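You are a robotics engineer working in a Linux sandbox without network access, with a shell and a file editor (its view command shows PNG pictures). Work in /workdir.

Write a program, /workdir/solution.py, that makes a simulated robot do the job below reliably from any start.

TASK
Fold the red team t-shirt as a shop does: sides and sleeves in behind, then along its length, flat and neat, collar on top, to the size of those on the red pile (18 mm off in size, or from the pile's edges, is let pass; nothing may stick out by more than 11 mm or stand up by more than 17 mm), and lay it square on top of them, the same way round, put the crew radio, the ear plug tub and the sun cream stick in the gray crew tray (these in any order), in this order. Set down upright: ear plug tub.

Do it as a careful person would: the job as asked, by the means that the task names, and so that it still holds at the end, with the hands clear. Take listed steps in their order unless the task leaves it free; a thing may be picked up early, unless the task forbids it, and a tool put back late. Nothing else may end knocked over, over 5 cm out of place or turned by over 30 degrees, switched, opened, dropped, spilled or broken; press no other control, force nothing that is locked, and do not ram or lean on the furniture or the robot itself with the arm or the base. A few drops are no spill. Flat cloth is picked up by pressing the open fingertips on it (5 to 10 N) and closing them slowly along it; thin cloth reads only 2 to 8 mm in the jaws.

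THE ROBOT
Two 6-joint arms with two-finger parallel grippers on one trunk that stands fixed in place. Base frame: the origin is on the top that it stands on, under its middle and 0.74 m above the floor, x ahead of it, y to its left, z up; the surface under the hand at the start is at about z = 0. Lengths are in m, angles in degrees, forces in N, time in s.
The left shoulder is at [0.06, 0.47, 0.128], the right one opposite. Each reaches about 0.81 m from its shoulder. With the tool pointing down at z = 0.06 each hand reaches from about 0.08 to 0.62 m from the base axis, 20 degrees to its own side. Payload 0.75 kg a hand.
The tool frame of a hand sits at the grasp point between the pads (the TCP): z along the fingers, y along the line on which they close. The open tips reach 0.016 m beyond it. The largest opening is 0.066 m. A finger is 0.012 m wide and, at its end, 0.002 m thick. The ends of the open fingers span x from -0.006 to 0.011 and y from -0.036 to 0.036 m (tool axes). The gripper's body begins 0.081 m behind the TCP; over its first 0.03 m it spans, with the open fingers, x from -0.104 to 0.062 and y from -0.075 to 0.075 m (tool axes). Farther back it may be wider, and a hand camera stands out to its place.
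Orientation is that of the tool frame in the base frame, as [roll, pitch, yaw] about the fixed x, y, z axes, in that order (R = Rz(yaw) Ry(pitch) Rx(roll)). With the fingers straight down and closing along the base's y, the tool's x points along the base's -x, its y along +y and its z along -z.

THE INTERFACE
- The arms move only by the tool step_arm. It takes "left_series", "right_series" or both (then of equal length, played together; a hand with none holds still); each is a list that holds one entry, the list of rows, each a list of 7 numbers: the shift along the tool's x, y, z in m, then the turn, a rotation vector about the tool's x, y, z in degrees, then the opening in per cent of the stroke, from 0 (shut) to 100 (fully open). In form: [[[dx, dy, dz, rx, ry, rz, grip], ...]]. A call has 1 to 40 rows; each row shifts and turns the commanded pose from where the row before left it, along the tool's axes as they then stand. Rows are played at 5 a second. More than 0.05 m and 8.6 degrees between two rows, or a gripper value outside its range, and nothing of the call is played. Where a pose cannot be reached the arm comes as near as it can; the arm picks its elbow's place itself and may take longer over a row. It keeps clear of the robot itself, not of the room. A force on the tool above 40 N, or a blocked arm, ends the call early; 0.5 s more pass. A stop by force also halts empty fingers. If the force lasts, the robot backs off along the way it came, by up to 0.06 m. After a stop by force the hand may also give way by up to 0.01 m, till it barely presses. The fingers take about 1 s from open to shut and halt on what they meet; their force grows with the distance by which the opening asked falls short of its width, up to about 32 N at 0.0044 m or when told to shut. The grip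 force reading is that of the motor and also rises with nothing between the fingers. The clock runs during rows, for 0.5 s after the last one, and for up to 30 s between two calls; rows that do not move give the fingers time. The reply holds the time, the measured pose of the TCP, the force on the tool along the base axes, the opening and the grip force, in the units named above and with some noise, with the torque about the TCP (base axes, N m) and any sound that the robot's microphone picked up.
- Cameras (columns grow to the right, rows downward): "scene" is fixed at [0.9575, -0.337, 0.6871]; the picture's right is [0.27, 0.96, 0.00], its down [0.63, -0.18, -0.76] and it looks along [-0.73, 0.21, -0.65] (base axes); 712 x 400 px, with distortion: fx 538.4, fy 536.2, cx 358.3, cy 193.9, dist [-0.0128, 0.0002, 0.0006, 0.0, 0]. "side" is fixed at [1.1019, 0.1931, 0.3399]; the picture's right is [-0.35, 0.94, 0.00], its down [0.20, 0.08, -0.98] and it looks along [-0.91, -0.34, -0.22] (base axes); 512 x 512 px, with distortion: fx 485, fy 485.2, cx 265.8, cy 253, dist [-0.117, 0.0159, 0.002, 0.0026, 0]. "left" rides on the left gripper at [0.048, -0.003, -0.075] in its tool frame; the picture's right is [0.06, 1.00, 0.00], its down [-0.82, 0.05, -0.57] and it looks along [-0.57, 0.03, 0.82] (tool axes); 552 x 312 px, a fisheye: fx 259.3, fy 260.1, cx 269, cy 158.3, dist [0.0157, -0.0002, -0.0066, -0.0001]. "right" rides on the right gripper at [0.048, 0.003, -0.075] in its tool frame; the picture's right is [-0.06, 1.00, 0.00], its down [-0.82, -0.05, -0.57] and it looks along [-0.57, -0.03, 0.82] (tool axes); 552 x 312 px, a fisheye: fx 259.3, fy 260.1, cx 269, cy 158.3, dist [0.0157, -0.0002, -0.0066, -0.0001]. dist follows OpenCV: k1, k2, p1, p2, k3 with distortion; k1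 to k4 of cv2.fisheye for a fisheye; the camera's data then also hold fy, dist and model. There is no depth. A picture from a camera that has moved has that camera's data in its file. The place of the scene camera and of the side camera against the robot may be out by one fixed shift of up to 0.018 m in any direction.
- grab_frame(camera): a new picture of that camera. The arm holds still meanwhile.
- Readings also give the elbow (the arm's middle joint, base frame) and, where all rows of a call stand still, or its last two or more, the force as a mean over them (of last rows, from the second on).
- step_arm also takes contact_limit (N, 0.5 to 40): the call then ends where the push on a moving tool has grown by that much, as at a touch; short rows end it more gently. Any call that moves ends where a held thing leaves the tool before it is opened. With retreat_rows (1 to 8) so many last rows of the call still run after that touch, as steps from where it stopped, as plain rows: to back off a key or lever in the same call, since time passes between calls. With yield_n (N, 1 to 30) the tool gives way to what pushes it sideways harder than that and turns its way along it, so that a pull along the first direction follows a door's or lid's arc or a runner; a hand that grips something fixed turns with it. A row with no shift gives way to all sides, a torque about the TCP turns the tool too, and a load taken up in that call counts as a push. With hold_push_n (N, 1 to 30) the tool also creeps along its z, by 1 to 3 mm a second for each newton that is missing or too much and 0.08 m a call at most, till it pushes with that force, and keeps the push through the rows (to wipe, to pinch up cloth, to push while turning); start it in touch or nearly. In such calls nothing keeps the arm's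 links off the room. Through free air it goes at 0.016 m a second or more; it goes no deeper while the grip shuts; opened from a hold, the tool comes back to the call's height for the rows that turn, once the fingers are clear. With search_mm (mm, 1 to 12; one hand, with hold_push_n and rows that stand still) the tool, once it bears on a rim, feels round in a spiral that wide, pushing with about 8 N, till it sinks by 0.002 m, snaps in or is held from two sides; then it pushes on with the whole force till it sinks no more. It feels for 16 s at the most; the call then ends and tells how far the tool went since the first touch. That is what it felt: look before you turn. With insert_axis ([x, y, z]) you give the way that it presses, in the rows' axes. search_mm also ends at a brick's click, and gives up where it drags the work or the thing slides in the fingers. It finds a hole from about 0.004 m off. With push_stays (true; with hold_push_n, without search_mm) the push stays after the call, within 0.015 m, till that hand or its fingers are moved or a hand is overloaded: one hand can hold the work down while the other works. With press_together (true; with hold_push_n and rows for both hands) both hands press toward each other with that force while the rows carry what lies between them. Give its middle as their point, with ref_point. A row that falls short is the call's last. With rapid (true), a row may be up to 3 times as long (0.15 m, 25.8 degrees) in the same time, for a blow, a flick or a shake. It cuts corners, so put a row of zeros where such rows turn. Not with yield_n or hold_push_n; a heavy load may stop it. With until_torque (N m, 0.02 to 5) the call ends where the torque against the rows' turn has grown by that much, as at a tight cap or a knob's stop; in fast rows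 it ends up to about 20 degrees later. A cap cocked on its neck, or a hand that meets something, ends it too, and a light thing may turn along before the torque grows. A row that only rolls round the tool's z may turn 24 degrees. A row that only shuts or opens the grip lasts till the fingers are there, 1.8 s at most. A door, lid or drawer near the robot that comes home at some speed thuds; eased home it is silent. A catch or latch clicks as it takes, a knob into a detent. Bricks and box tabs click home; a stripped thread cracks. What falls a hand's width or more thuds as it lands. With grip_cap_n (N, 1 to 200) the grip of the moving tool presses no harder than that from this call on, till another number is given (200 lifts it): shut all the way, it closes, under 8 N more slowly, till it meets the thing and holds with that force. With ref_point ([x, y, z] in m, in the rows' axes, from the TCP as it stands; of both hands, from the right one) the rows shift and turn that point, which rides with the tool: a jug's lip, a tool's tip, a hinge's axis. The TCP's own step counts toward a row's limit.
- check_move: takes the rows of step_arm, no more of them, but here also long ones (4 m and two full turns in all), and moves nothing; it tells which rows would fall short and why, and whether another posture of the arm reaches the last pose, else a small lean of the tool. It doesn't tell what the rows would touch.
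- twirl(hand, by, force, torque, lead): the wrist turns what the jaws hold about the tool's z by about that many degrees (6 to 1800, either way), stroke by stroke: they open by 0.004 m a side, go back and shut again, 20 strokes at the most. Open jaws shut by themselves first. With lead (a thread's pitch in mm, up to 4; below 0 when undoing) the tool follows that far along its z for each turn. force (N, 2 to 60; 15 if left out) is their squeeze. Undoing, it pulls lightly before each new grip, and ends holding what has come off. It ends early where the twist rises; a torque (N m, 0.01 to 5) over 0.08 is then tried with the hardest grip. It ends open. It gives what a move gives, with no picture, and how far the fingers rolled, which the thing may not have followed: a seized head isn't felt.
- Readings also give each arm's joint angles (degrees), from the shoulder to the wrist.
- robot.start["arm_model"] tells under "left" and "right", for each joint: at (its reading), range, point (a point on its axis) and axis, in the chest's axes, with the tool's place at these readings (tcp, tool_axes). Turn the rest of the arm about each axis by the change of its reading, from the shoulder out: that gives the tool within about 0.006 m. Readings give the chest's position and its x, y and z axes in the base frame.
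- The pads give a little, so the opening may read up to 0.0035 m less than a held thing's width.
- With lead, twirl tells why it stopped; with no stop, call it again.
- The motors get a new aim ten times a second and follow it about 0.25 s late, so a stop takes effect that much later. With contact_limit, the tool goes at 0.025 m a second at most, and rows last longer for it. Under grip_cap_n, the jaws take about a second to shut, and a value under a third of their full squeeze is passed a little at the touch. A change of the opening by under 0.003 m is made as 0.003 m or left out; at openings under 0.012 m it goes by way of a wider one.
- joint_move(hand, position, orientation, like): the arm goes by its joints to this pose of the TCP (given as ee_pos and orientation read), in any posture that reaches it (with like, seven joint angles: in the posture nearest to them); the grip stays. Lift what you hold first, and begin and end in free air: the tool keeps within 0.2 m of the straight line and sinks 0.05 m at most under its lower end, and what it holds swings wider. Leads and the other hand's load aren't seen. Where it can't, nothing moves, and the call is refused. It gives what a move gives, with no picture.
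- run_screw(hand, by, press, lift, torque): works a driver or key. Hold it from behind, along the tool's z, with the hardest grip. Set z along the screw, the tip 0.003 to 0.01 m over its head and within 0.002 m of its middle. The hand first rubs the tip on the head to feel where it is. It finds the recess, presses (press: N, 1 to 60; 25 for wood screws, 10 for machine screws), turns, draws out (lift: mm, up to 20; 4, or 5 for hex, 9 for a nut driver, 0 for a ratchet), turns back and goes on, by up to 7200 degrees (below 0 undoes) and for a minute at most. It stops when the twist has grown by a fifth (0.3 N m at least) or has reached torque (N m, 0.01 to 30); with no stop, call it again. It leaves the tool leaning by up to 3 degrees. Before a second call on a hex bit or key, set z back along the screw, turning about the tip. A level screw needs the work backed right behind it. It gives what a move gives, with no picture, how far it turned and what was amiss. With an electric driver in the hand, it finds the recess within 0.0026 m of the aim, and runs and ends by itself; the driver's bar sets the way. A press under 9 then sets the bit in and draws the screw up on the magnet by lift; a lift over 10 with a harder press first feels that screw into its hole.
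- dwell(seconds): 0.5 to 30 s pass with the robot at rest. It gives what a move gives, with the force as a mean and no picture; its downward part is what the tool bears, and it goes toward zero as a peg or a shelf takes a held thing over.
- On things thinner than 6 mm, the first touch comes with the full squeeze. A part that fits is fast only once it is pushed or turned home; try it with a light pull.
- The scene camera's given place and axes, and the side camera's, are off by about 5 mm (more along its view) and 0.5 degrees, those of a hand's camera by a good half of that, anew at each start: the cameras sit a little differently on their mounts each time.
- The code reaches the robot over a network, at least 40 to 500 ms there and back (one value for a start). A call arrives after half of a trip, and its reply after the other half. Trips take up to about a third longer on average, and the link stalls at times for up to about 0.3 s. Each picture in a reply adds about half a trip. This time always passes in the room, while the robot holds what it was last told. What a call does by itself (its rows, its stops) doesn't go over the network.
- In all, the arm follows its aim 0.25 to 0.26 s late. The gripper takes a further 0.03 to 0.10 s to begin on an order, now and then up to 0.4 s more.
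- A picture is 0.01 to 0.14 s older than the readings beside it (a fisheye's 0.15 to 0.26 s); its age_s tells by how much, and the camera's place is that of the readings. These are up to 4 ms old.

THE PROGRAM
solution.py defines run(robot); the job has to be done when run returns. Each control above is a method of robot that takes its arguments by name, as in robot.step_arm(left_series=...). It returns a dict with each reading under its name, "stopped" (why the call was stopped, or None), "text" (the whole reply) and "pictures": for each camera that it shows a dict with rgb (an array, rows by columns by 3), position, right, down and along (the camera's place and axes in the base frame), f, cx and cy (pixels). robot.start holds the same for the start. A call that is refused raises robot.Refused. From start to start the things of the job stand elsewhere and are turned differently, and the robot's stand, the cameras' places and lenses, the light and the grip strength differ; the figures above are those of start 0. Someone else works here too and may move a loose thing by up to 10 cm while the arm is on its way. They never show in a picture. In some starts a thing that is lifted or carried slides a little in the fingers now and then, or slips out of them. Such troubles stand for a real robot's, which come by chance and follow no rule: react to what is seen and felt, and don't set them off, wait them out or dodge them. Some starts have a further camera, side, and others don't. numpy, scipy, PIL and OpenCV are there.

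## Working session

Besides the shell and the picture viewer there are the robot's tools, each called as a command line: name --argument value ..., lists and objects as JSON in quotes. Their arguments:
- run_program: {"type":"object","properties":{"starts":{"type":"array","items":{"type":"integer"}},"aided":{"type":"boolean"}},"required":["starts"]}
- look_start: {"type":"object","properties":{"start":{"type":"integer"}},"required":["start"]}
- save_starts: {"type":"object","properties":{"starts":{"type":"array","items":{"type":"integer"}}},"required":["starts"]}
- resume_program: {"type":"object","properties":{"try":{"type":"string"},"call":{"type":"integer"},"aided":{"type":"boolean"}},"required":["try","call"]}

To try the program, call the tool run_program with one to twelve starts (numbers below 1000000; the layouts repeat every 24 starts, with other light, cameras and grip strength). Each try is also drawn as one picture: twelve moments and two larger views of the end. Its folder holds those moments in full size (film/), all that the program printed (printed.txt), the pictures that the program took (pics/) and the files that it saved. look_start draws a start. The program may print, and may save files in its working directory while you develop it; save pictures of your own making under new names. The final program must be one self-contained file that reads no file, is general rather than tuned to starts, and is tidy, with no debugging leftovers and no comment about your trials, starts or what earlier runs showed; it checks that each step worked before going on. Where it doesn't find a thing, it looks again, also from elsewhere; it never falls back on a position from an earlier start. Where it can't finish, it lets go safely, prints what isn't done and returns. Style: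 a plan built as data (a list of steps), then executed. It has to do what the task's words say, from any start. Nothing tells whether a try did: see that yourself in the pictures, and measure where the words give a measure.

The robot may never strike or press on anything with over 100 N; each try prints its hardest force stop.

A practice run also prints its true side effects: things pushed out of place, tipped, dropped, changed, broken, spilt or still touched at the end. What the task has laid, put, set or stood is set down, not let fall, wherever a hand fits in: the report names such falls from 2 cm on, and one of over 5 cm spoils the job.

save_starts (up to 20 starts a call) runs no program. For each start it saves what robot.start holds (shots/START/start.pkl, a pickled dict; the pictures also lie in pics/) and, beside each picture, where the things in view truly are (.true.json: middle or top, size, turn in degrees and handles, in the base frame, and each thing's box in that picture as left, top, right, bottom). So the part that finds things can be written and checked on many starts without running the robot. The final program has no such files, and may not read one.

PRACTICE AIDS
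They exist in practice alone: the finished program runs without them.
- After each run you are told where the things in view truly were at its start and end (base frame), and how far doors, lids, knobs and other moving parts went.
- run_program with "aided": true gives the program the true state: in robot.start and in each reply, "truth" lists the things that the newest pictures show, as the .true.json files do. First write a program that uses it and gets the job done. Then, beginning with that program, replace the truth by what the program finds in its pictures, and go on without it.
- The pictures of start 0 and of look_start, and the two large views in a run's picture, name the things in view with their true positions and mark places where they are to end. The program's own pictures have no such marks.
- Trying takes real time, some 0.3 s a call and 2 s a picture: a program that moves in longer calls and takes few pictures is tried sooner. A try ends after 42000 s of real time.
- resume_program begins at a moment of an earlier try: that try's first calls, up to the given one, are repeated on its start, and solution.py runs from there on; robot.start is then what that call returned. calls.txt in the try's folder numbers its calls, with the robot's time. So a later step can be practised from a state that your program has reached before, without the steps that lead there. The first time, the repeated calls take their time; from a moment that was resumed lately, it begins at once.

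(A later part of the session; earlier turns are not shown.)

View /workdir/view/so144.png

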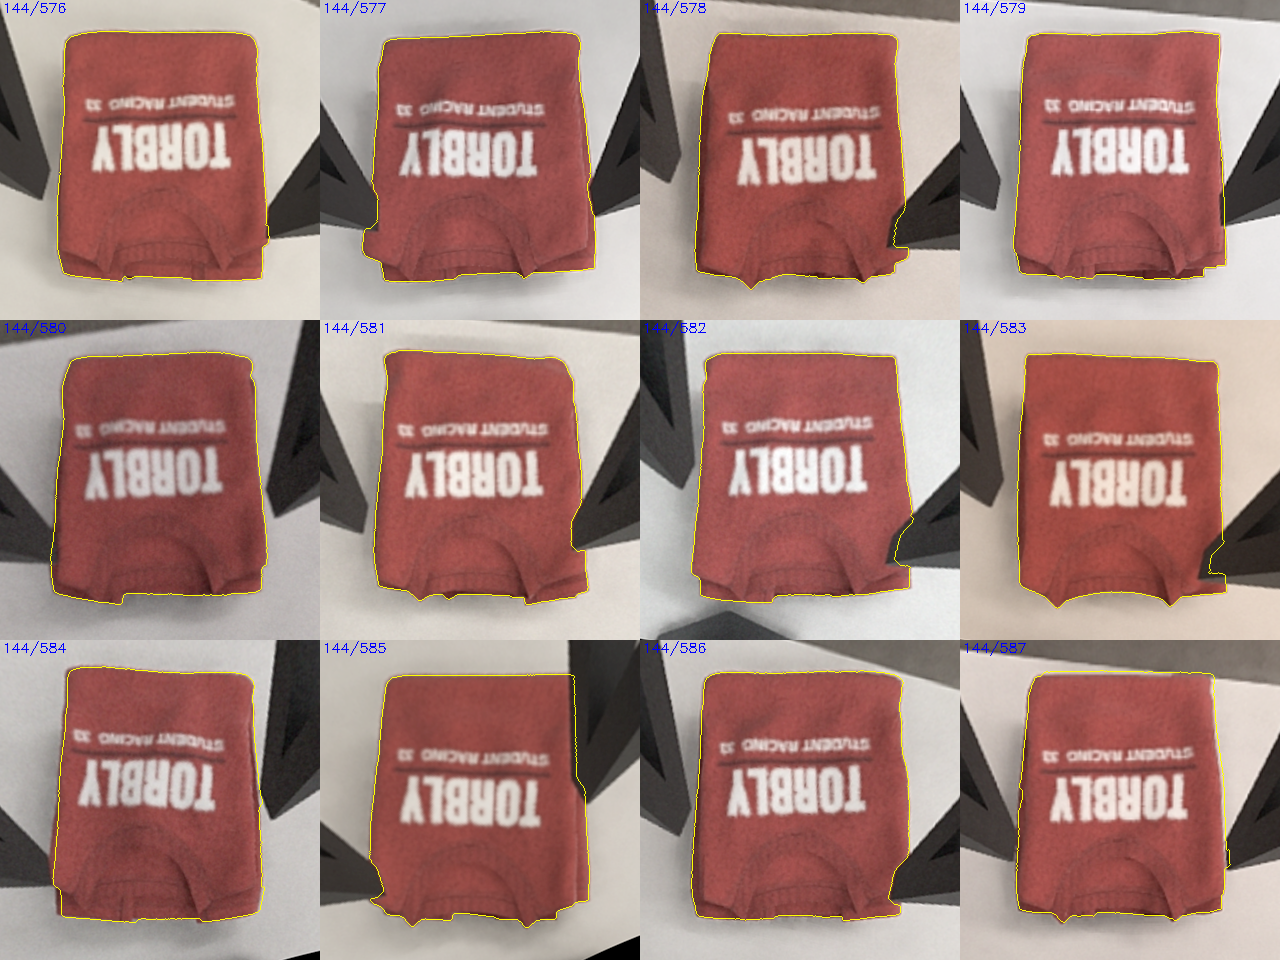

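View /workdir/view/fu144.png

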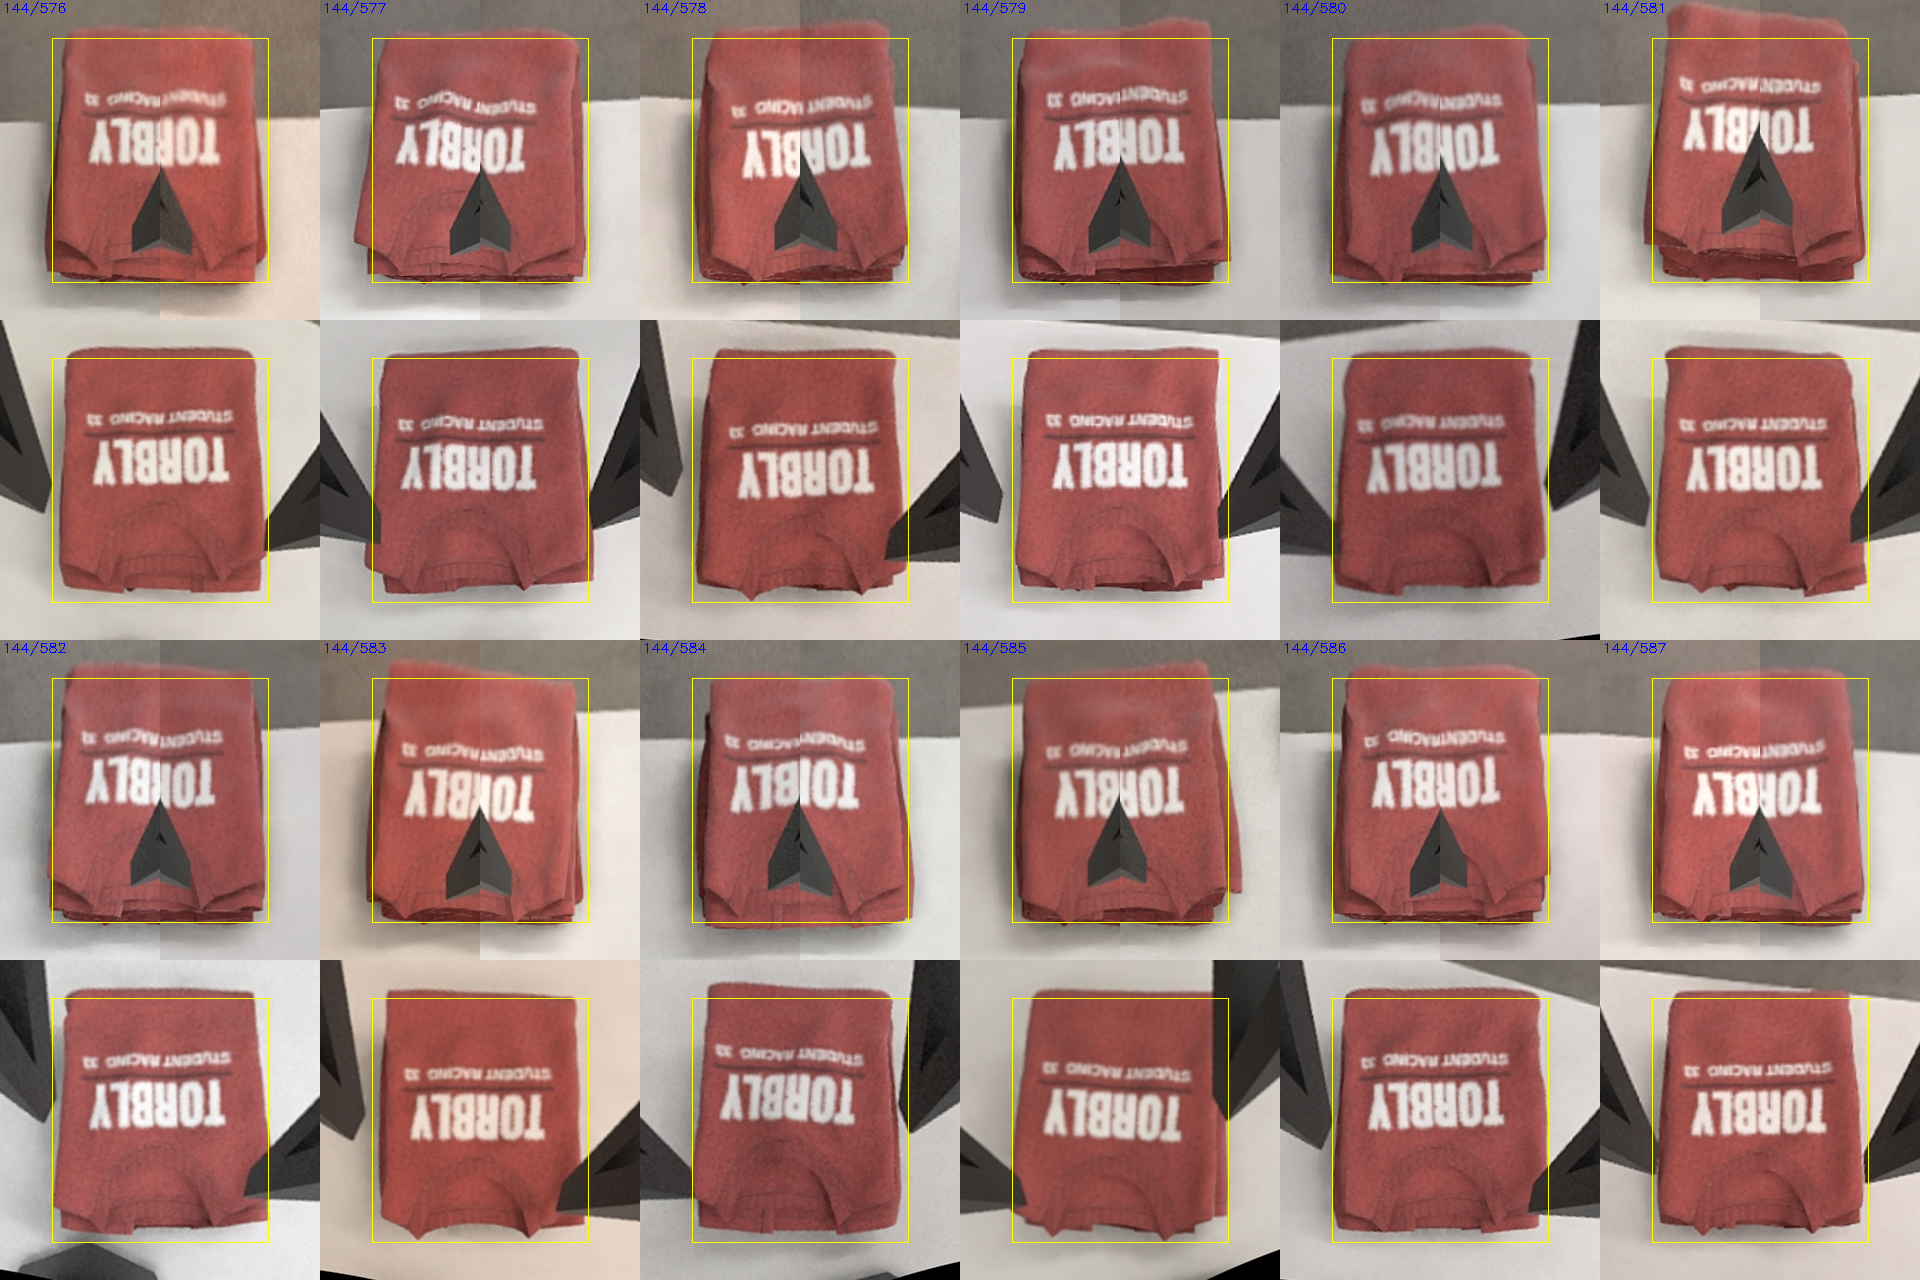

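```bash
cd /workdir
wc -l src/*.py; ls runs/144_start577
```

```text
   27 src/00_head.py
   81 src/10_geometry.py
  209 src/20_arm.py
  206 src/30_vision.py
  162 src/40_calibrate.py
  160 src/50_fold.py
  275 src/60_pile.py
  340 src/70_tray.py
   34 src/80_plan.py
   33 src/90_run.py
 1527 total
cal.pkl
calls.txt
film
film.png
pics
printed.txt
solution.py
```

```bash
cd /workdir; grep -n "^def \|^class " src/*.py | sed 's/^src\///' | cut -c1-110
```

```text
00_head.py:16:class Failed(Exception):
00_head.py:20:class Blocked(Failed):
00_head.py:24:class Moved(Failed):
10_geometry.py:3:def turn(vector):
10_geometry.py:8:def turn_of(matrix):
10_geometry.py:13:def heading(yaw):
10_geometry.py:18:def unit(vector):
10_geometry.py:22:def tool_axes(yaw=0.0, lean=0.0, roll=0.0):
10_geometry.py:28:class Frame:
10_geometry.py:47:def off_by(frame, goal, along, aside, turned):
10_geometry.py:52:def side_distances(points, polygon):
10_geometry.py:60:def points_along(polygon, count=100):
10_geometry.py:67:def robust_fit(residuals_for, start, spread, scales):
20_arm.py:17:class Arm:
20_arm.py:115:def between(a, b, share):
20_arm.py:119:class Rig:
30_vision.py:11:class View:
30_vision.py:111:def look_from(rig, poses):
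30_vision.py:124:def prism(corners, low, high):
30_vision.py:128:def placed(outline, frame):
30_vision.py:132:def match_outline(views, colour, outline, yaws, taken=()):
30_vision.py:157:def fit_outline(views, colour, outline_for, start, spread):
30_vision.py:201:def fit_place(views, colour, outline, guess):
40_calibrate.py:14:class Shirt:
40_calibrate.py:64:def fit_shirt(views, guess):
40_calibrate.py:71:def find_shirt(job, expected):
40_calibrate.py:101:def look_with_each_hand(rig, frame, looks):
40_calibrate.py:111:def calibrate(rig, views, rough):
40_calibrate.py:149:def find_open_shirt(job):
50_fold.py:16:def in_turn(points):
50_fold.py:21:def closing(pose):
50_fold.py:27:def work_cloth(rig, rows, **options):
50_fold.py:42:def carry(rig, way, rapid=False, **pace):
50_fold.py:48:def check_unmoved(job, views):
50_fold.py:59:def pinch(job, grips, opening):
50_fold.py:79:def leave_fold(rig, outward):
50_fold.py:88:def draw_near(job):
50_fold.py:105:def fold_side(job, side):
50_fold.py:145:def across(rig, shirt, frame, along, z, spread=0.0):
50_fold.py:151:def fold_length(job):
60_pile.py:26:def look_over(rig, frame, hand="left"):
60_pile.py:34:def on_pile(shirt, pile):
60_pile.py:39:def fit_pile(job, views, guess):
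60_pile.py:47:def find_pile(job):
60_pile.py:65:def note_pile(job):
60_pile.py:70:def pushed_along(pile, face, push):
60_pile.py:79:def plan_push(pile, face, cost):
60_pile.py:92:def at_face(job, hand, face, pile, aside, gap=0.0):
60_pile.py:105:def pushing_way(job, face, push):
60_pile.py:121:def push_pile(job, face, push, longest=LONGEST_PUSH):
60_pile.py:145:def fetch_pile(job):
60_pile.py:181:def check_on_pile(job, tolerance):
60_pile.py:196:def top_shirt_shift(job):
60_pile.py:206:def lay_on_pile(job):
60_pile.py:224:def smooth_shirt(job):
60_pile.py:238:def handover_push(job):
60_pile.py:251:def return_pile(job):
70_tray.py:11:def rounded_box(half_length, half_width, corner):
70_tray.py:16:def solid(corners, low, high):
70_tray.py:20:def capped_cylinder(radius, cap_radius, cap_z, height, grip_z):
70_tray.py:27:def block(length, width, height):
70_tray.py:45:def solids_at(place):
70_tray.py:49:def top_of(place):
70_tray.py:53:def width_of(place):
70_tray.py:57:def same_place(place, other, distance):
70_tray.py:61:def silhouette(view, place):
70_tray.py:70:def fit_silhouette(view, patch, shape, yaw):
70_tray.py:100:def patches_of(view, colour):
70_tray.py:112:def spot_thing(view, thing):
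70_tray.py:128:def spot_tray(view, before):
70_tray.py:137:def survey_views(rig):
70_tray.py:144:def survey(job, sought):
70_tray.py:160:def in_tray(job, place):
70_tray.py:164:def tipped(thing, place):
70_tray.py:168:def footprint(place):
70_tray.py:172:def obstacles(job, thing):
70_tray.py:178:def gap(points, others):
70_tray.py:182:def free_slot(job, thing):
70_tray.py:194:def hand_yaw(job, thing, place):
70_tray.py:207:def look_closely(job, thing):
70_tray.py:229:def check_hold(job, thing):
70_tray.py:234:def take(job, thing, grip):
70_tray.py:250:def lift(job, thing, height):
70_tray.py:263:def move_thing(job, thing, spot, level):
70_tray.py:285:def stand_up(job, thing):
70_tray.py:301:def raise_hand(rig, hand):
70_tray.py:308:def put_in_tray(job, thing):
70_tray.py:336:def check_tray(job):
80_plan.py:4:class Job:
90_run.py:1:def let_go(rig):
90_run.py:13:def perform(job, step, tries=3):
90_run.py:22:def run(robot):
```

```bash
cd /workdir; cat src/50_fold.py; cat src/60_pile.py
```

```text
# ---------------------------------------------------------------- folding

FOLDED_LENGTH = 0.2525
# For each side, from the shirt's axis, at the shoulder and at the hem. The outer flap's fold opens a little when lifted.
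FOLD_LINE = {-1: np.array([0.094, 0.0945]), 1: np.array([0.086, 0.0945])}
FOLDED_EDGE = np.array([0.096, 0.0955, 0.0975])     # where a folded side ends: at the shoulder, half way, at the hem
COLLAR_X = 0.07                 # as near as the hands can work beside the trunk
AXIS_Y = {-1: -0.016, 1: -0.005}                    # after each side fold, so that both hands reach the next grips
LAYING_DRAG = np.array([0.025, 0.045])              # keeps the body taut, off the flap, while that is laid
CREEP = 0.016                   # how far a fold ends beyond the fingertips that laid it
UNROLLING = 0.33                # the share of a drag by which the other side's fold rolls open
CLOTH_IN_JAWS = 0.002
FULL_SQUEEZE, EASY_SQUEEZE = 200, 10


def in_turn(points):
    """Way points that name both hands' poses, as one way for each hand."""
    return {hand: [point[hand] for point in points] for hand in points[0]}


def closing(pose):
    """Rows that shut the fingers slowly. The hand stirs a little, so that no row waits for the fingers."""
    rows = [pose._replace(opening=opening) for opening in np.arange(pose.opening - 0.007, 0.0125, -0.007)]
    return rows + [rows[-1]._replace(opening=0, tip=rows[-1].tip + 0.0002 * (-1) ** i * UP) for i in range(4)]


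def work_cloth(rig, rows, **options):
    """Play rows, and tell whether these hands then have cloth.

    One layer that escapes the jaws stops the robot; it goes on as long as they hold more.
    """
    while True:
        stop = rig.play(rows, **options)
        held = all(rig.width(hand) >= CLOTH_IN_JAWS for hand in rows)
        if stop and "left the tool" not in stop.reason:
            raise Blocked(f"the move ended early: {stop.reason}")
        if not stop or not held:
            return held
        rows = stop.rows_left


def carry(rig, way, rapid=False, **pace):
    """Move pinched cloth with an easy grip. Under a hard one it can work into a pad and cling to it."""
    if not work_cloth(rig, rig.route(in_turn(way), **pace), grip_cap_n=EASY_SQUEEZE, rapid=rapid):
        raise Failed("the shirt has slipped out of the fingers")


def check_unmoved(job, views):
    """Look for the shirt anew if these views have it elsewhere than it was."""
    before = job.shirt
    frame, _ = match_outline(views + [job.rig.look("scene")], RED, before.own_outline(), [before.frame.yaw],
                             [placed(PILE_OUTLINE, job.pile)])
    if np.abs(before.frame.to_own(frame.at(0, 0))).max() > 0.018:
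        if np.abs(find_shirt(job, replace(before, frame=frame)).outline() - before.outline()).max() > 0.018:
            raise Moved("the shirt keeps being moved")
        job.shirt = before


def pinch(job, grips, opening):
    """Press the open fingertips on the cloth and close them slowly along it, harder if that brings up nothing."""
    rig = job.rig
    check_unmoved(job, look_from(rig, {hand: Pose(grip.tip + 0.10 * UP, grip.axes, STROKE) for hand, grip in grips.items()}))
    depth = 0.006
    for _ in range(4):
        rig.move({hand: [Pose(grip.tip + 0.022 * UP, grip.axes, opening)] for hand, grip in grips.items()}, speed=0.2, rest=1)
        rows = rig.route({hand: [Pose(grip.tip - depth * UP, grip.axes)] for hand, grip in grips.items()}, speed=0.05, rest=1)
        rows = {hand: poses + closing(poses[-1]) for hand, poses in rows.items()}
        rows = rig.route({hand: [Pose(grip.tip + 0.008 * UP)] for hand, grip in grips.items()}, speed=0.05, rest=1, start=rows)
        try:
            if work_cloth(rig, rows, grip_cap_n=FULL_SQUEEZE):
                return
        except Blocked:
            continue
        depth = min(depth + 0.0045, 0.015)
        grips = {hand: grip for hand, grip in grips.items() if rig.width(hand) < CLOTH_IN_JAWS}
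    raise Failed("the cloth does not come up between the fingers")


def leave_fold(rig, outward):
    """Let go of a fold that has been laid down, away from the cloth."""
    rig.move({hand: [Pose(arm.pose.tip + away * outward + rise * UP, None, opening)
                     for away, rise, opening in ((0.004, 0, 0.019), (0.012, 0, 0.026), (0.022, 0.006, None),
                                                 (0.03, 0.03, None), (0.025, 0.12, None))]
              for hand, arm in rig.arms.items()}, speed=0.12)
    rig.park()


def draw_near(job):
    """Slide the open shirt toward the robot under the fingertips, to leave room for the pile beyond it."""
    rig = job.rig
    for _ in range(3):
        frame = job.shirt.frame
        goal = Frame(min(frame.x, COLLAR_X), np.clip(frame.y, 0, 0.1), np.clip(frame.yaw, -2, 2))
        if np.all(np.abs(np.subtract(astuple(frame), astuple(goal))) < [0.015, 0.012, 3]):
            return
        way = [{hand: Pose(place.at(0.12, 0.12 * arm.side, z), tool_axes(place.yaw), STROKE) for hand, arm in rig.arms.items()}
               for place, z in ((frame, 0.1), (frame, 0.02), (frame, -0.003), (goal, -0.003), (goal, 0.02), (goal, 0.1))]
        rig.move(in_turn(way[:2]), speed=TRAVEL)
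        rig.move(in_turn(way[2:5]), speed=0.06)
        rig.move(in_turn(way[5:]), speed=TRAVEL)
        find_shirt(job, Shirt(goal))
    raise Failed("the shirt does not slide")


def fold_side(job, side):
    """Lift the fold line at shoulder and hem till side and sleeve hang, then lay the line outward over them."""
    if not job.shirt.edges:
        draw_near(job)
    rig, shirt, frame = job.rig, job.shirt, job.shirt.frame
    shoulder_u, hem_u = 0.055, SHIRT_LENGTH - 0.039
    drag = max(side * (AXIS_Y[side] - frame.y) - CREEP, *LAYING_DRAG)
    line = FOLD_LINE[side]
    if shirt.edges:
        line = line + np.clip((FOLDED_EDGE - shirt.edges[-side])[::2], -0.008, 0.008) - UNROLLING * (drag - 0.04)
    flap = [SLEEVE_HALF_WIDTH, BODY_HALF_WIDTH] - line
    height, travel = flap + [0.012, 0.035], flap + [0.022, 0.06]
    hands = HANDS[::-side]      # at the shoulder, at the hem
    spots = [frame.at(u, side * v, CLOTH_Z) for u, v in zip((shoulder_u, hem_u), line)]
    leans = [rig.arms[hand].lean_to_reach(spot, frame.yaw) for hand, spot in zip(hands, spots)]

    def taut(inward, z, slack, roll):
        """Both hands, with the fold line stretched between them."""
        v = side * (line - inward)
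        run = np.sqrt((hem_u - shoulder_u + 0.003 - 0.6 * slack) ** 2 - (v[1] - v[0]) ** 2 - (z[1] - z[0]) ** 2)
        tilt, yaw = np.degrees(np.arctan2([z[0] - z[1], v[1] - v[0]], run)) + [0, frame.yaw]
        return {hands[0]: Pose(frame.at(hem_u + slack - run, v[0], z[0]), tool_axes(yaw, leans[0] - tilt)),
                hands[1]: Pose(frame.at(hem_u + slack, v[1], z[1]), tool_axes(yaw, leans[1] - tilt / 2, -side * roll))}

    pinch(job, {hand: Pose(spot, tool_axes(frame.yaw, lean)) for hand, spot, lean in zip(hands, spots, leans)}, 0.04)
    up = [taut((travel - LAYING_DRAG) * share ** 1.6, 0.011 + (height - 0.011) * share, 0.005 * share, 30 * share)
          for share in (0.2, 0.45, 0.72, 1)]
    down = [taut(travel * (1 - out) - LAYING_DRAG, height + (0.013 - height) * sunk, 0.005 * (1 - out), 30 * min(1, 2.4 - 2 * out))
            for out, sunk in ((0.12, 0.14), (0.4, 0.62), (0.6, 0.76), (0.8, 0.88), (1, 1))]
    carry(rig, up, speed=0.17, rest=1)
    carry(rig, down + [taut(-drag, np.full(2, 0.013), 0, 12)], speed=0.15)
    leave_fold(rig, heading(frame.yaw + side * 90))
    find_shirt(job, replace(shirt, frame=frame.shifted(0, side * (drag + CREEP)), edges={**shirt.edges, side: FOLDED_EDGE}))


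# The stroke that gathers the lower half under the upper one: the fold's way along the shirt, and its height.
GATHERING_STROKE = [(-0.025, 0.04), (-0.07, 0.09), (-0.135, 0.118), (-0.235, 0.125), (-0.14, 0.118), (-0.065, 0.08),
                    (-0.028, 0.035), (-0.017, 0.02)]


def across(rig, shirt, frame, along, z, spread=0.0):
    """Both hands on a line across the shirt, each near its side and closing along the shirt."""
    return {hand: Pose(frame.at(along, arm.side * (shirt.edge(arm.side, FOLDED_LENGTH) - 0.02 + spread), z),
                       tool_axes(frame.yaw - 90 * arm.side, 33)) for hand, arm in rig.arms.items()}


def fold_length(job):
    """Lift the shirt across its middle, draw the lower half in behind the upper one and lay the fold down again."""
    rig, shirt, frame = job.rig, job.shirt, job.shirt.frame
    pinch(job, across(rig, shirt, frame, FOLDED_LENGTH, CLOTH_Z), 0.05)
    carry(rig, [across(rig, shirt, frame, FOLDED_LENGTH + along, z, 0.002) for along, z in GATHERING_STROKE], speed=0.17)
    leave_fold(rig, heading(frame.yaw))
    edges = {side: shirt.edge(side, np.linspace(SHOULDER_U, FOLDED_LENGTH, 3)) + 0.002 for side in shirt.edges}
    find_shirt(job, Shirt(frame.shifted(0.01), FOLDED_LENGTH - 0.01, edges))


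# ---------------------------------------------------------------- the pile
# The pile stands where only the left hand reaches. It is pushed to where both do, and back afterwards.

PILE_OUTLINE = prism([(-0.111, 0.092), (-0.088, 0.102), (0.02, 0.102), (0.110, 0.091), (0.116, 0.018), (0.106, -0.098),
                      (-0.04, -0.107), (-0.090, -0.106), (-0.100, -0.091), (-0.119, -0.091)], 0.008, 0.031)
PILE_HEIGHT = 0.041
PILE_OFFSET = 0.005             # of its outline's origin beyond the middle of its top
PILE_GAP = 0.031                # left between the shirt's fold and the pile
# A face to push on: the way in which that moves the pile, how far from its middle the fingertips then are,
# how far they may be to one side, how far before it they come down, and how far they clear the table.
# Higher up they climb the pile's sloping sides.
Face = namedtuple("Face", "way depth leeway gap clearance")
LEFT_FACE, RIGHT_FACE = Face(-93, 0.104, 0.05, 0.02, 0.002), Face(95, 0.101, 0.075, 0.02, 0.002)
NEAR_FACE, FAR_FACE = Face(0, 0.122, 0.05, 0.02, 0.0035), Face(178, 0.127, 0.05, 0.03, 0.002)
# A push: its length, the way's bend (1/m) at its start and end, and by how many degrees the way slants to the face.
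Push = namedtuple("Push", "length first last slant")
PUSH_STATIONS = 10
LONGEST_PUSH = 0.12             # between two looks
HANDOVER = Frame(0.45, 0.35, 0)     # the end of the lane along which the left hand's reach begins before the right one's ends
TURNING_ARM = 0.011             # a push this far beside the middle bends the pile's way by 1/m
STRAY_TURN = np.radians(8)      # a push that has to be made beside its best place ends when it has turned the pile this much
TIP_CORNERS = np.array([-0.002, 0.0085])        # along the tool's x
PILE_LOOKS = [(0.26, 0.45, 0.28, 0), (0.28, 0.28, 0.28, -10), (0.32, 0.58, 0.26, 10)]


def look_over(rig, frame, hand="left"):
    """A picture with all of the pile in it."""
    way = frame.at(0, 0) - rig.arms[hand].shoulder
    yaw, far = np.degrees(np.arctan2(way[1], way[0])), np.clip(np.hypot(*way[:2]) - 0.36, 0, 0.25)
    tip = frame.at(0, 0, 0.28 - 0.12 * far) - (0.08 + 0.36 * far) * heading(yaw)
    return look_from(rig, {hand: Pose(tip, tool_axes(yaw, 92 * far - 15), STROKE)})


def on_pile(shirt, pile):
    """The shirt as it would lie square on the pile."""
    return replace(shirt, frame=pile.shifted(-PILE_OFFSET - shirt.length / 2), level=PILE_HEIGHT)


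def fit_pile(job, views, guess):
    """Fit the pile's frame, by the shirt's outline once that lies on top."""
    if not job.shirt.level:
        return fit_place(views, RED, PILE_OUTLINE, guess)
    fit = fit_shirt(views, on_pile(job.shirt, guess))
    return fit._replace(values=fit.values.frame.shifted(PILE_OFFSET + fit.values.length / 2))


def find_pile(job):
    """Look down on the pile where it is thought to be, or else search for it."""
    rig = job.rig
    taken = [] if job.shirt.level else [job.shirt.outline()]
    for look in [None] * bool(job.pile) + PILE_LOOKS:
        guess = job.pile
        if look:
            views = look_from(rig, {"left": Pose(np.array(look[:3]), tool_axes(look[3], -10), STROKE)})
            guess, score = match_outline(views, RED, PILE_OUTLINE, range(-45, 46, 5), taken)
            if score < 0.45:
                continue
        fit = fit_pile(job, look_over(rig, guess), guess)
        if fit.seen > 0.45:
            job.pile = fit.values
            return job.pile
    raise Failed("the pile is not to be seen")


def note_pile(job):
    job.pile_home = find_pile(job)
    job.rig.park(["left"])


def pushed_along(pile, face, push):
    """The frames through which a push on one face moves the pile."""
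    share = np.linspace(0, 1, PUSH_STATIONS + 1)
    yaws = pile.yaw + np.degrees(push.length * (push.first * share + (push.last - push.first) * share ** 2 / 2))
    way = np.radians((yaws[1:] + yaws[:-1]) / 2 + face.way + push.slant)
    x, y = np.cumsum(np.c_[[pile.x, pile.y], np.stack([np.cos(way), np.sin(way)]) * push.length / PUSH_STATIONS], 1)
    return [Frame(*values) for values in zip(x, y, yaws)]


def plan_push(pile, face, cost):
    """The push whose frames have the least cost, the shorter and straighter the better."""
    def effort(values):
        push = Push(*values)
        crookedness = (push.first ** 2 + push.last ** 2) / 4 + push.slant ** 2 / 25
        return cost(pushed_along(pile, face, push)) + push.length * (1 + crookedness)

    bends = (-3, -1, 1, 3)
    starts = [(length, first, last, 1) for length in np.arange(0.02, 0.55, 0.04) for first in bends for last in bends]
    bounds = [(0, 0.55), (-4, 4), (-4, 4), (-7, 7)]
    return Push(*optimize.minimize(effort, min(starts, key=effort), bounds=bounds, method="L-BFGS-B").x)


def at_face(job, hand, face, pile, aside, gap=0.0):
    """The pose with both open fingertips at the foot of a face, or None if that is out of reach."""
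    arm, yaw = job.rig.arms[hand], pile.yaw + face.way
    foot = pile.at(0, 0, face.clearance + job.push_lift) - (face.depth + gap) * heading(yaw) - aside * heading(yaw + 90)
    best_lean = 18 if face is LEFT_FACE and not job.shirt.level else 28
    for lean in sorted(range(8, 51, 2), key=lambda lean: abs(lean - best_lean)):
        axes = tool_axes(yaw - 180, -lean) if face is FAR_FACE else tool_axes(yaw, lean)
        pose = Pose(foot - min(TIP_CORNERS * axes[2, 0]) * UP, axes, STROKE)
        if arm.reaches(pose):
            return pose
    return None


def pushing_way(job, face, push):
    """The hand that gets farther with a push and its poses, from just before the face on. None if neither reaches."""
    frames = pushed_along(job.pile, face, push)
    best_aside = TURNING_ARM * (push.first + push.last) / 2 + face.depth * np.tan(np.radians(push.slant))
    asides = np.clip([best_aside, *np.linspace(-0.08, 0.08, 9)], -face.leeway, face.leeway)
    for aside in sorted(asides, key=lambda aside: abs(aside - best_aside)):
        stray = np.linspace(0, push.length, len(frames)) * abs(aside - best_aside) / TURNING_ARM
        stations = frames[:max(3, np.sum(stray <= STRAY_TURN))]
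        ways = {hand: list(takewhile(bool, [at_face(job, hand, face, frames[0], aside, face.gap)]
                                     + [at_face(job, hand, face, frame, aside) for frame in stations])) for hand in HANDS}
        hand = max(HANDS, key=lambda hand: len(ways[hand]))
        if len(ways[hand]) > 3:
            return hand, ways[hand]
    return None


def push_pile(job, face, push, longest=LONGEST_PUSH):
    """Do the first part of a push and look where the pile has got to."""
    rig, share = job.rig, min(1, longest / max(push.length, 0.001))
    push = push._replace(length=share * push.length + job.push_extra, last=push.first + share * (push.last - push.first))
    frames, found = pushed_along(job.pile, face, push), pushing_way(job, face, push)
    if not found:
        raise Failed("no hand reaches the side of the pile")
    hand, (start, *way) = found
    if hand == "right":
        rig.park(["left"])
    approach = [start._replace(tip=start.tip + rise * UP) for rise in (0.12, 0.03)]
    stop = rig.play(rig.route({hand: approach}, speed=0.2)) or rig.play(rig.route({hand: [start] + way}, speed=0.08))
    tip = rig.where(hand).tip
    caught = stop and np.linalg.norm(tip - start.tip) < face.gap + 0.03
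    job.push_lift = min(job.push_lift + 0.002, 0.006) if caught else 0
    job.pile = frames[min(range(len(way)), key=lambda i: np.linalg.norm(way[i].tip - tip))]
    back = -0.02 * heading(job.pile.yaw + face.way)
    rig.move({hand: [Pose(tip + back + 0.008 * UP), Pose(tip + back + 0.12 * UP)]}, speed=0.2)
    if hand == "right" or stop:
        rig.park([hand])
    fell_short = off_by(find_pile(job), frames[0], 0.002, 0.002, 1) < 1 and not stop
    job.push_extra = min(job.push_extra + 0.006, 0.018) if fell_short else 0


def fetch_pile(job):
    """Push the pile round the gathered shirt till it stands in line with it, just beyond its fold."""
    shirt = job.shirt
    job.pile_home = find_pile(job)
    goal = shirt.frame.shifted(shirt.length + PILE_GAP + 0.118)
    keep_clear = points_along(shirt.outline()[:, :2], 40)

    def crowding(frames):
        room = min((np.abs(pile.to_own(keep_clear)) - [0.118, 0.105]).max(1).min() for pile in frames[2::2])
        return (max(0, PILE_GAP - 0.007 - room) / 0.003) ** 2

    def toward(goal, *passes):
        return lambda frames: off_by(frames[-1], goal, *passes) + crowding(frames)

    corner = Frame(*goal.at(0.004, 0.265)[:2], goal.yaw + 4)
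    for _ in range(16):
        along, aside = goal.to_own(job.pile.at(0, 0))
        if along < 0.045 and abs(aside) < 0.008 and abs(job.pile.yaw - goal.yaw) < 4.5:
            return job.rig.park(["left"])
        if aside > 0.285:
            face, cost = LEFT_FACE, toward(corner, 0.04, 0.005, 4)
        elif aside > 0.22 and along < -0.005:
            face, cost = NEAR_FACE, toward(corner, 0.005, 0.03, 3)
        else:
            face, cost = LEFT_FACE if aside > 0 else RIGHT_FACE, toward(goal, 0.012, 0.004, 2)
        push_pile(job, face, plan_push(job.pile, face, cost))
    raise Failed("the pile does not get in line with the shirt")


# The fold's way onto the pile, one point a row: along the pile from its middle, and the height.
# A flatter climb shoves the pile's top shirt along, and a steeper one lets the side folds fall open.
LAYING_STROKE = [(-0.152, 0.035), (-0.143, 0.062), (-0.128, 0.098), (-0.108, 0.14), (-0.083, 0.19), (-0.06, 0.237),
                 (-0.01, 0.212), (0.04, 0.168), (0.072, 0.125), (0.09, 0.092), (0.099, 0.074), (0.103, 0.06)]
GRIP_SLANT = 1.1                # of the line on which the fold is pinched, so that both halves hang in line from it


def check_on_pile(job, tolerance):
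    """Look down on both sides of the shirt; its edges have to be this near to the pile's.

    From these places both ends look nearer than they are, for the pile's foot shows and the fold is round.
    """
    views = look_from(job.rig, {hand: Pose(job.pile.at(-0.15, 0.11 * arm.side, 0.2), tool_axes(job.pile.yaw), STROKE)
                                for hand, arm in job.rig.arms.items()})
    job.rig.park()
    fit = fit_shirt(views, job.shirt)
    job.shirt = fit.values
    corners = job.pile.shifted(-PILE_OFFSET - 0.01).to_own(job.shirt.outline())
    if fit.seen < 0.5 or np.abs(np.r_[corners.max(0), -corners.min(0)] - [0.122, 0.1075] * 2).max() > tolerance:
        raise Failed("the shirt does not lie square on the pile")


def top_shirt_shift(job):
    """How far the pile's top shirt has been shoved along, by its far corners as the hands above them see them."""
    shifts, seen = np.arange(0, 0.04, 0.001), []
    for hand, arm in job.rig.arms.items():
        view = job.rig.look(hand)
        line = [[job.pile.at(0.109 + shift, 0.078 * arm.side, PILE_HEIGHT - 0.008) for shift in shifts]]
        seen.append(np.max(shifts * (view.sample(view.mask(RED), line) > 0.5)))
    return np.mean(seen)


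def lay_on_pile(job):
    """Draw the fold up over the pile to its far edge. The near edge smooths out the lower half."""
    rig, shirt, pile = job.rig, job.shirt, job.pile
    room = shirt.frame.to_own(pile.at(-NEAR_FACE.depth, 0))[0]
    line = shirt.frame.shifted(min(shirt.length - 0.014, room - 0.026))
    pinch(job, across(rig, shirt, replace(line, yaw=line.yaw + GRIP_SLANT), 0, CLOTH_Z + 0.004), 0.04)
    carry(rig, [across(rig, shirt, pile, along, z, 0.002) for along, z in LAYING_STROKE], rapid=True, speed=0.7, turn_speed=100)
    shift = top_shirt_shift(job)
    if shift > 0.007:
        # Follow the top shirt most of the way; the one under it has stayed.
        job.pile, (along, z) = pile.shifted(shift), LAYING_STROKE[-1]
        carry(rig, [across(rig, shirt, pile, along + share * (shift - 0.005), z + rise, 0.002)
                    for share, rise in ((0.5, 0.006), (1, 0))], speed=0.08)
    leave_fold(rig, heading(pile.yaw))
    job.shirt = on_pile(replace(shirt, edges=dict.fromkeys(shirt.edges, FOLDED_EDGE), skew=0), job.pile)
    check_on_pile(job, 0.035)


def smooth_shirt(job):
    """Stroke outward over both ends with the open fingertips, which lays down side folds that stand up."""
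    rig, frame, z = job.rig, job.shirt.frame, PILE_HEIGHT + 0.024
    for u in (0.068, 0.19):
        way = [{hand: Pose(frame.at(u, arm.side * v, z + rise), tool_axes(frame.yaw - 90 * arm.side, 38), 0.06)
                for hand, arm in rig.arms.items()}
               for v, rise in ((0.06, 0.065), (0.06, 0.01), (0.06, 0), (0.135, 0), (0.17, 0.065))]
        rig.move(in_turn(way[:2]), speed=TRAVEL)
        rig.move(in_turn(way[2:4]), speed=0.08)
        rig.move(in_turn(way[4:]), speed=TRAVEL)
    rig.park()
    check_on_pile(job, 0.018)


def handover_push(job):
    """The push along the lane to where the left hand reaches the pile's right face. None if it does so now."""
    pile = job.pile
    beyond_reach = [way for way in np.arange(0, HANDOVER.y - pile.y, 0.01)
                    if not at_face(job, "left", RIGHT_FACE, pile.shifted(0, way), 0, RIGHT_FACE.gap)]
    if not beyond_reach:
        return None
    length = min(max(beyond_reach) + 0.04, LONGEST_PUSH)
    bend = np.clip(np.radians(HANDOVER.yaw - pile.yaw) / length, -4, 1.5)
    course = np.degrees(np.arctan2(0.2, HANDOVER.x - pile.x) - bend * length / 2)
    return Push(length, bend, bend, np.clip(course - pile.yaw - RIGHT_FACE.way, 0, 12))


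def return_pile(job):
    home = job.pile_home

    def cost(frames):
        return off_by(frames[-1], home, 0.008, 0.008, 4)

    for _ in range(20):
        if off_by(job.pile, home, 0.011, 0.011, 5) < 1:
            break
        face, push = RIGHT_FACE, handover_push(job)
        if not push:
            # The near face lies under the shirt's loose ends, so it is pushed only where there is need.
            faces = [RIGHT_FACE, FAR_FACE, LEFT_FACE] + [NEAR_FACE] * int(home.to_own(job.pile.at(0, 0))[0] < -0.025)
            choices = [(face, plan_push(job.pile, face, cost)) for face in faces]
            face, push = min((choice for choice in choices if pushing_way(job, *choice)), default=(RIGHT_FACE, Push(0, 0, 0, 0)),
                             key=lambda choice: cost(pushed_along(job.pile, *choice)))
            if cost(pushed_along(job.pile, face, push)) > cost([job.pile]) - 0.8:
                break
        # Close to the robot no hand gets at the near face, so the pile must not be pushed too far in.
        push_pile(job, face, push, max(0.025, 0.7 * push.length) if face is FAR_FACE else LONGEST_PUSH)
    job.rig.park(["left"])
    if np.hypot(job.pile.x - home.x, job.pile.y - home.y) > 0.04 or abs(job.pile.yaw - home.yaw) > 25:
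        raise Failed("the pile is not back in its place")
```

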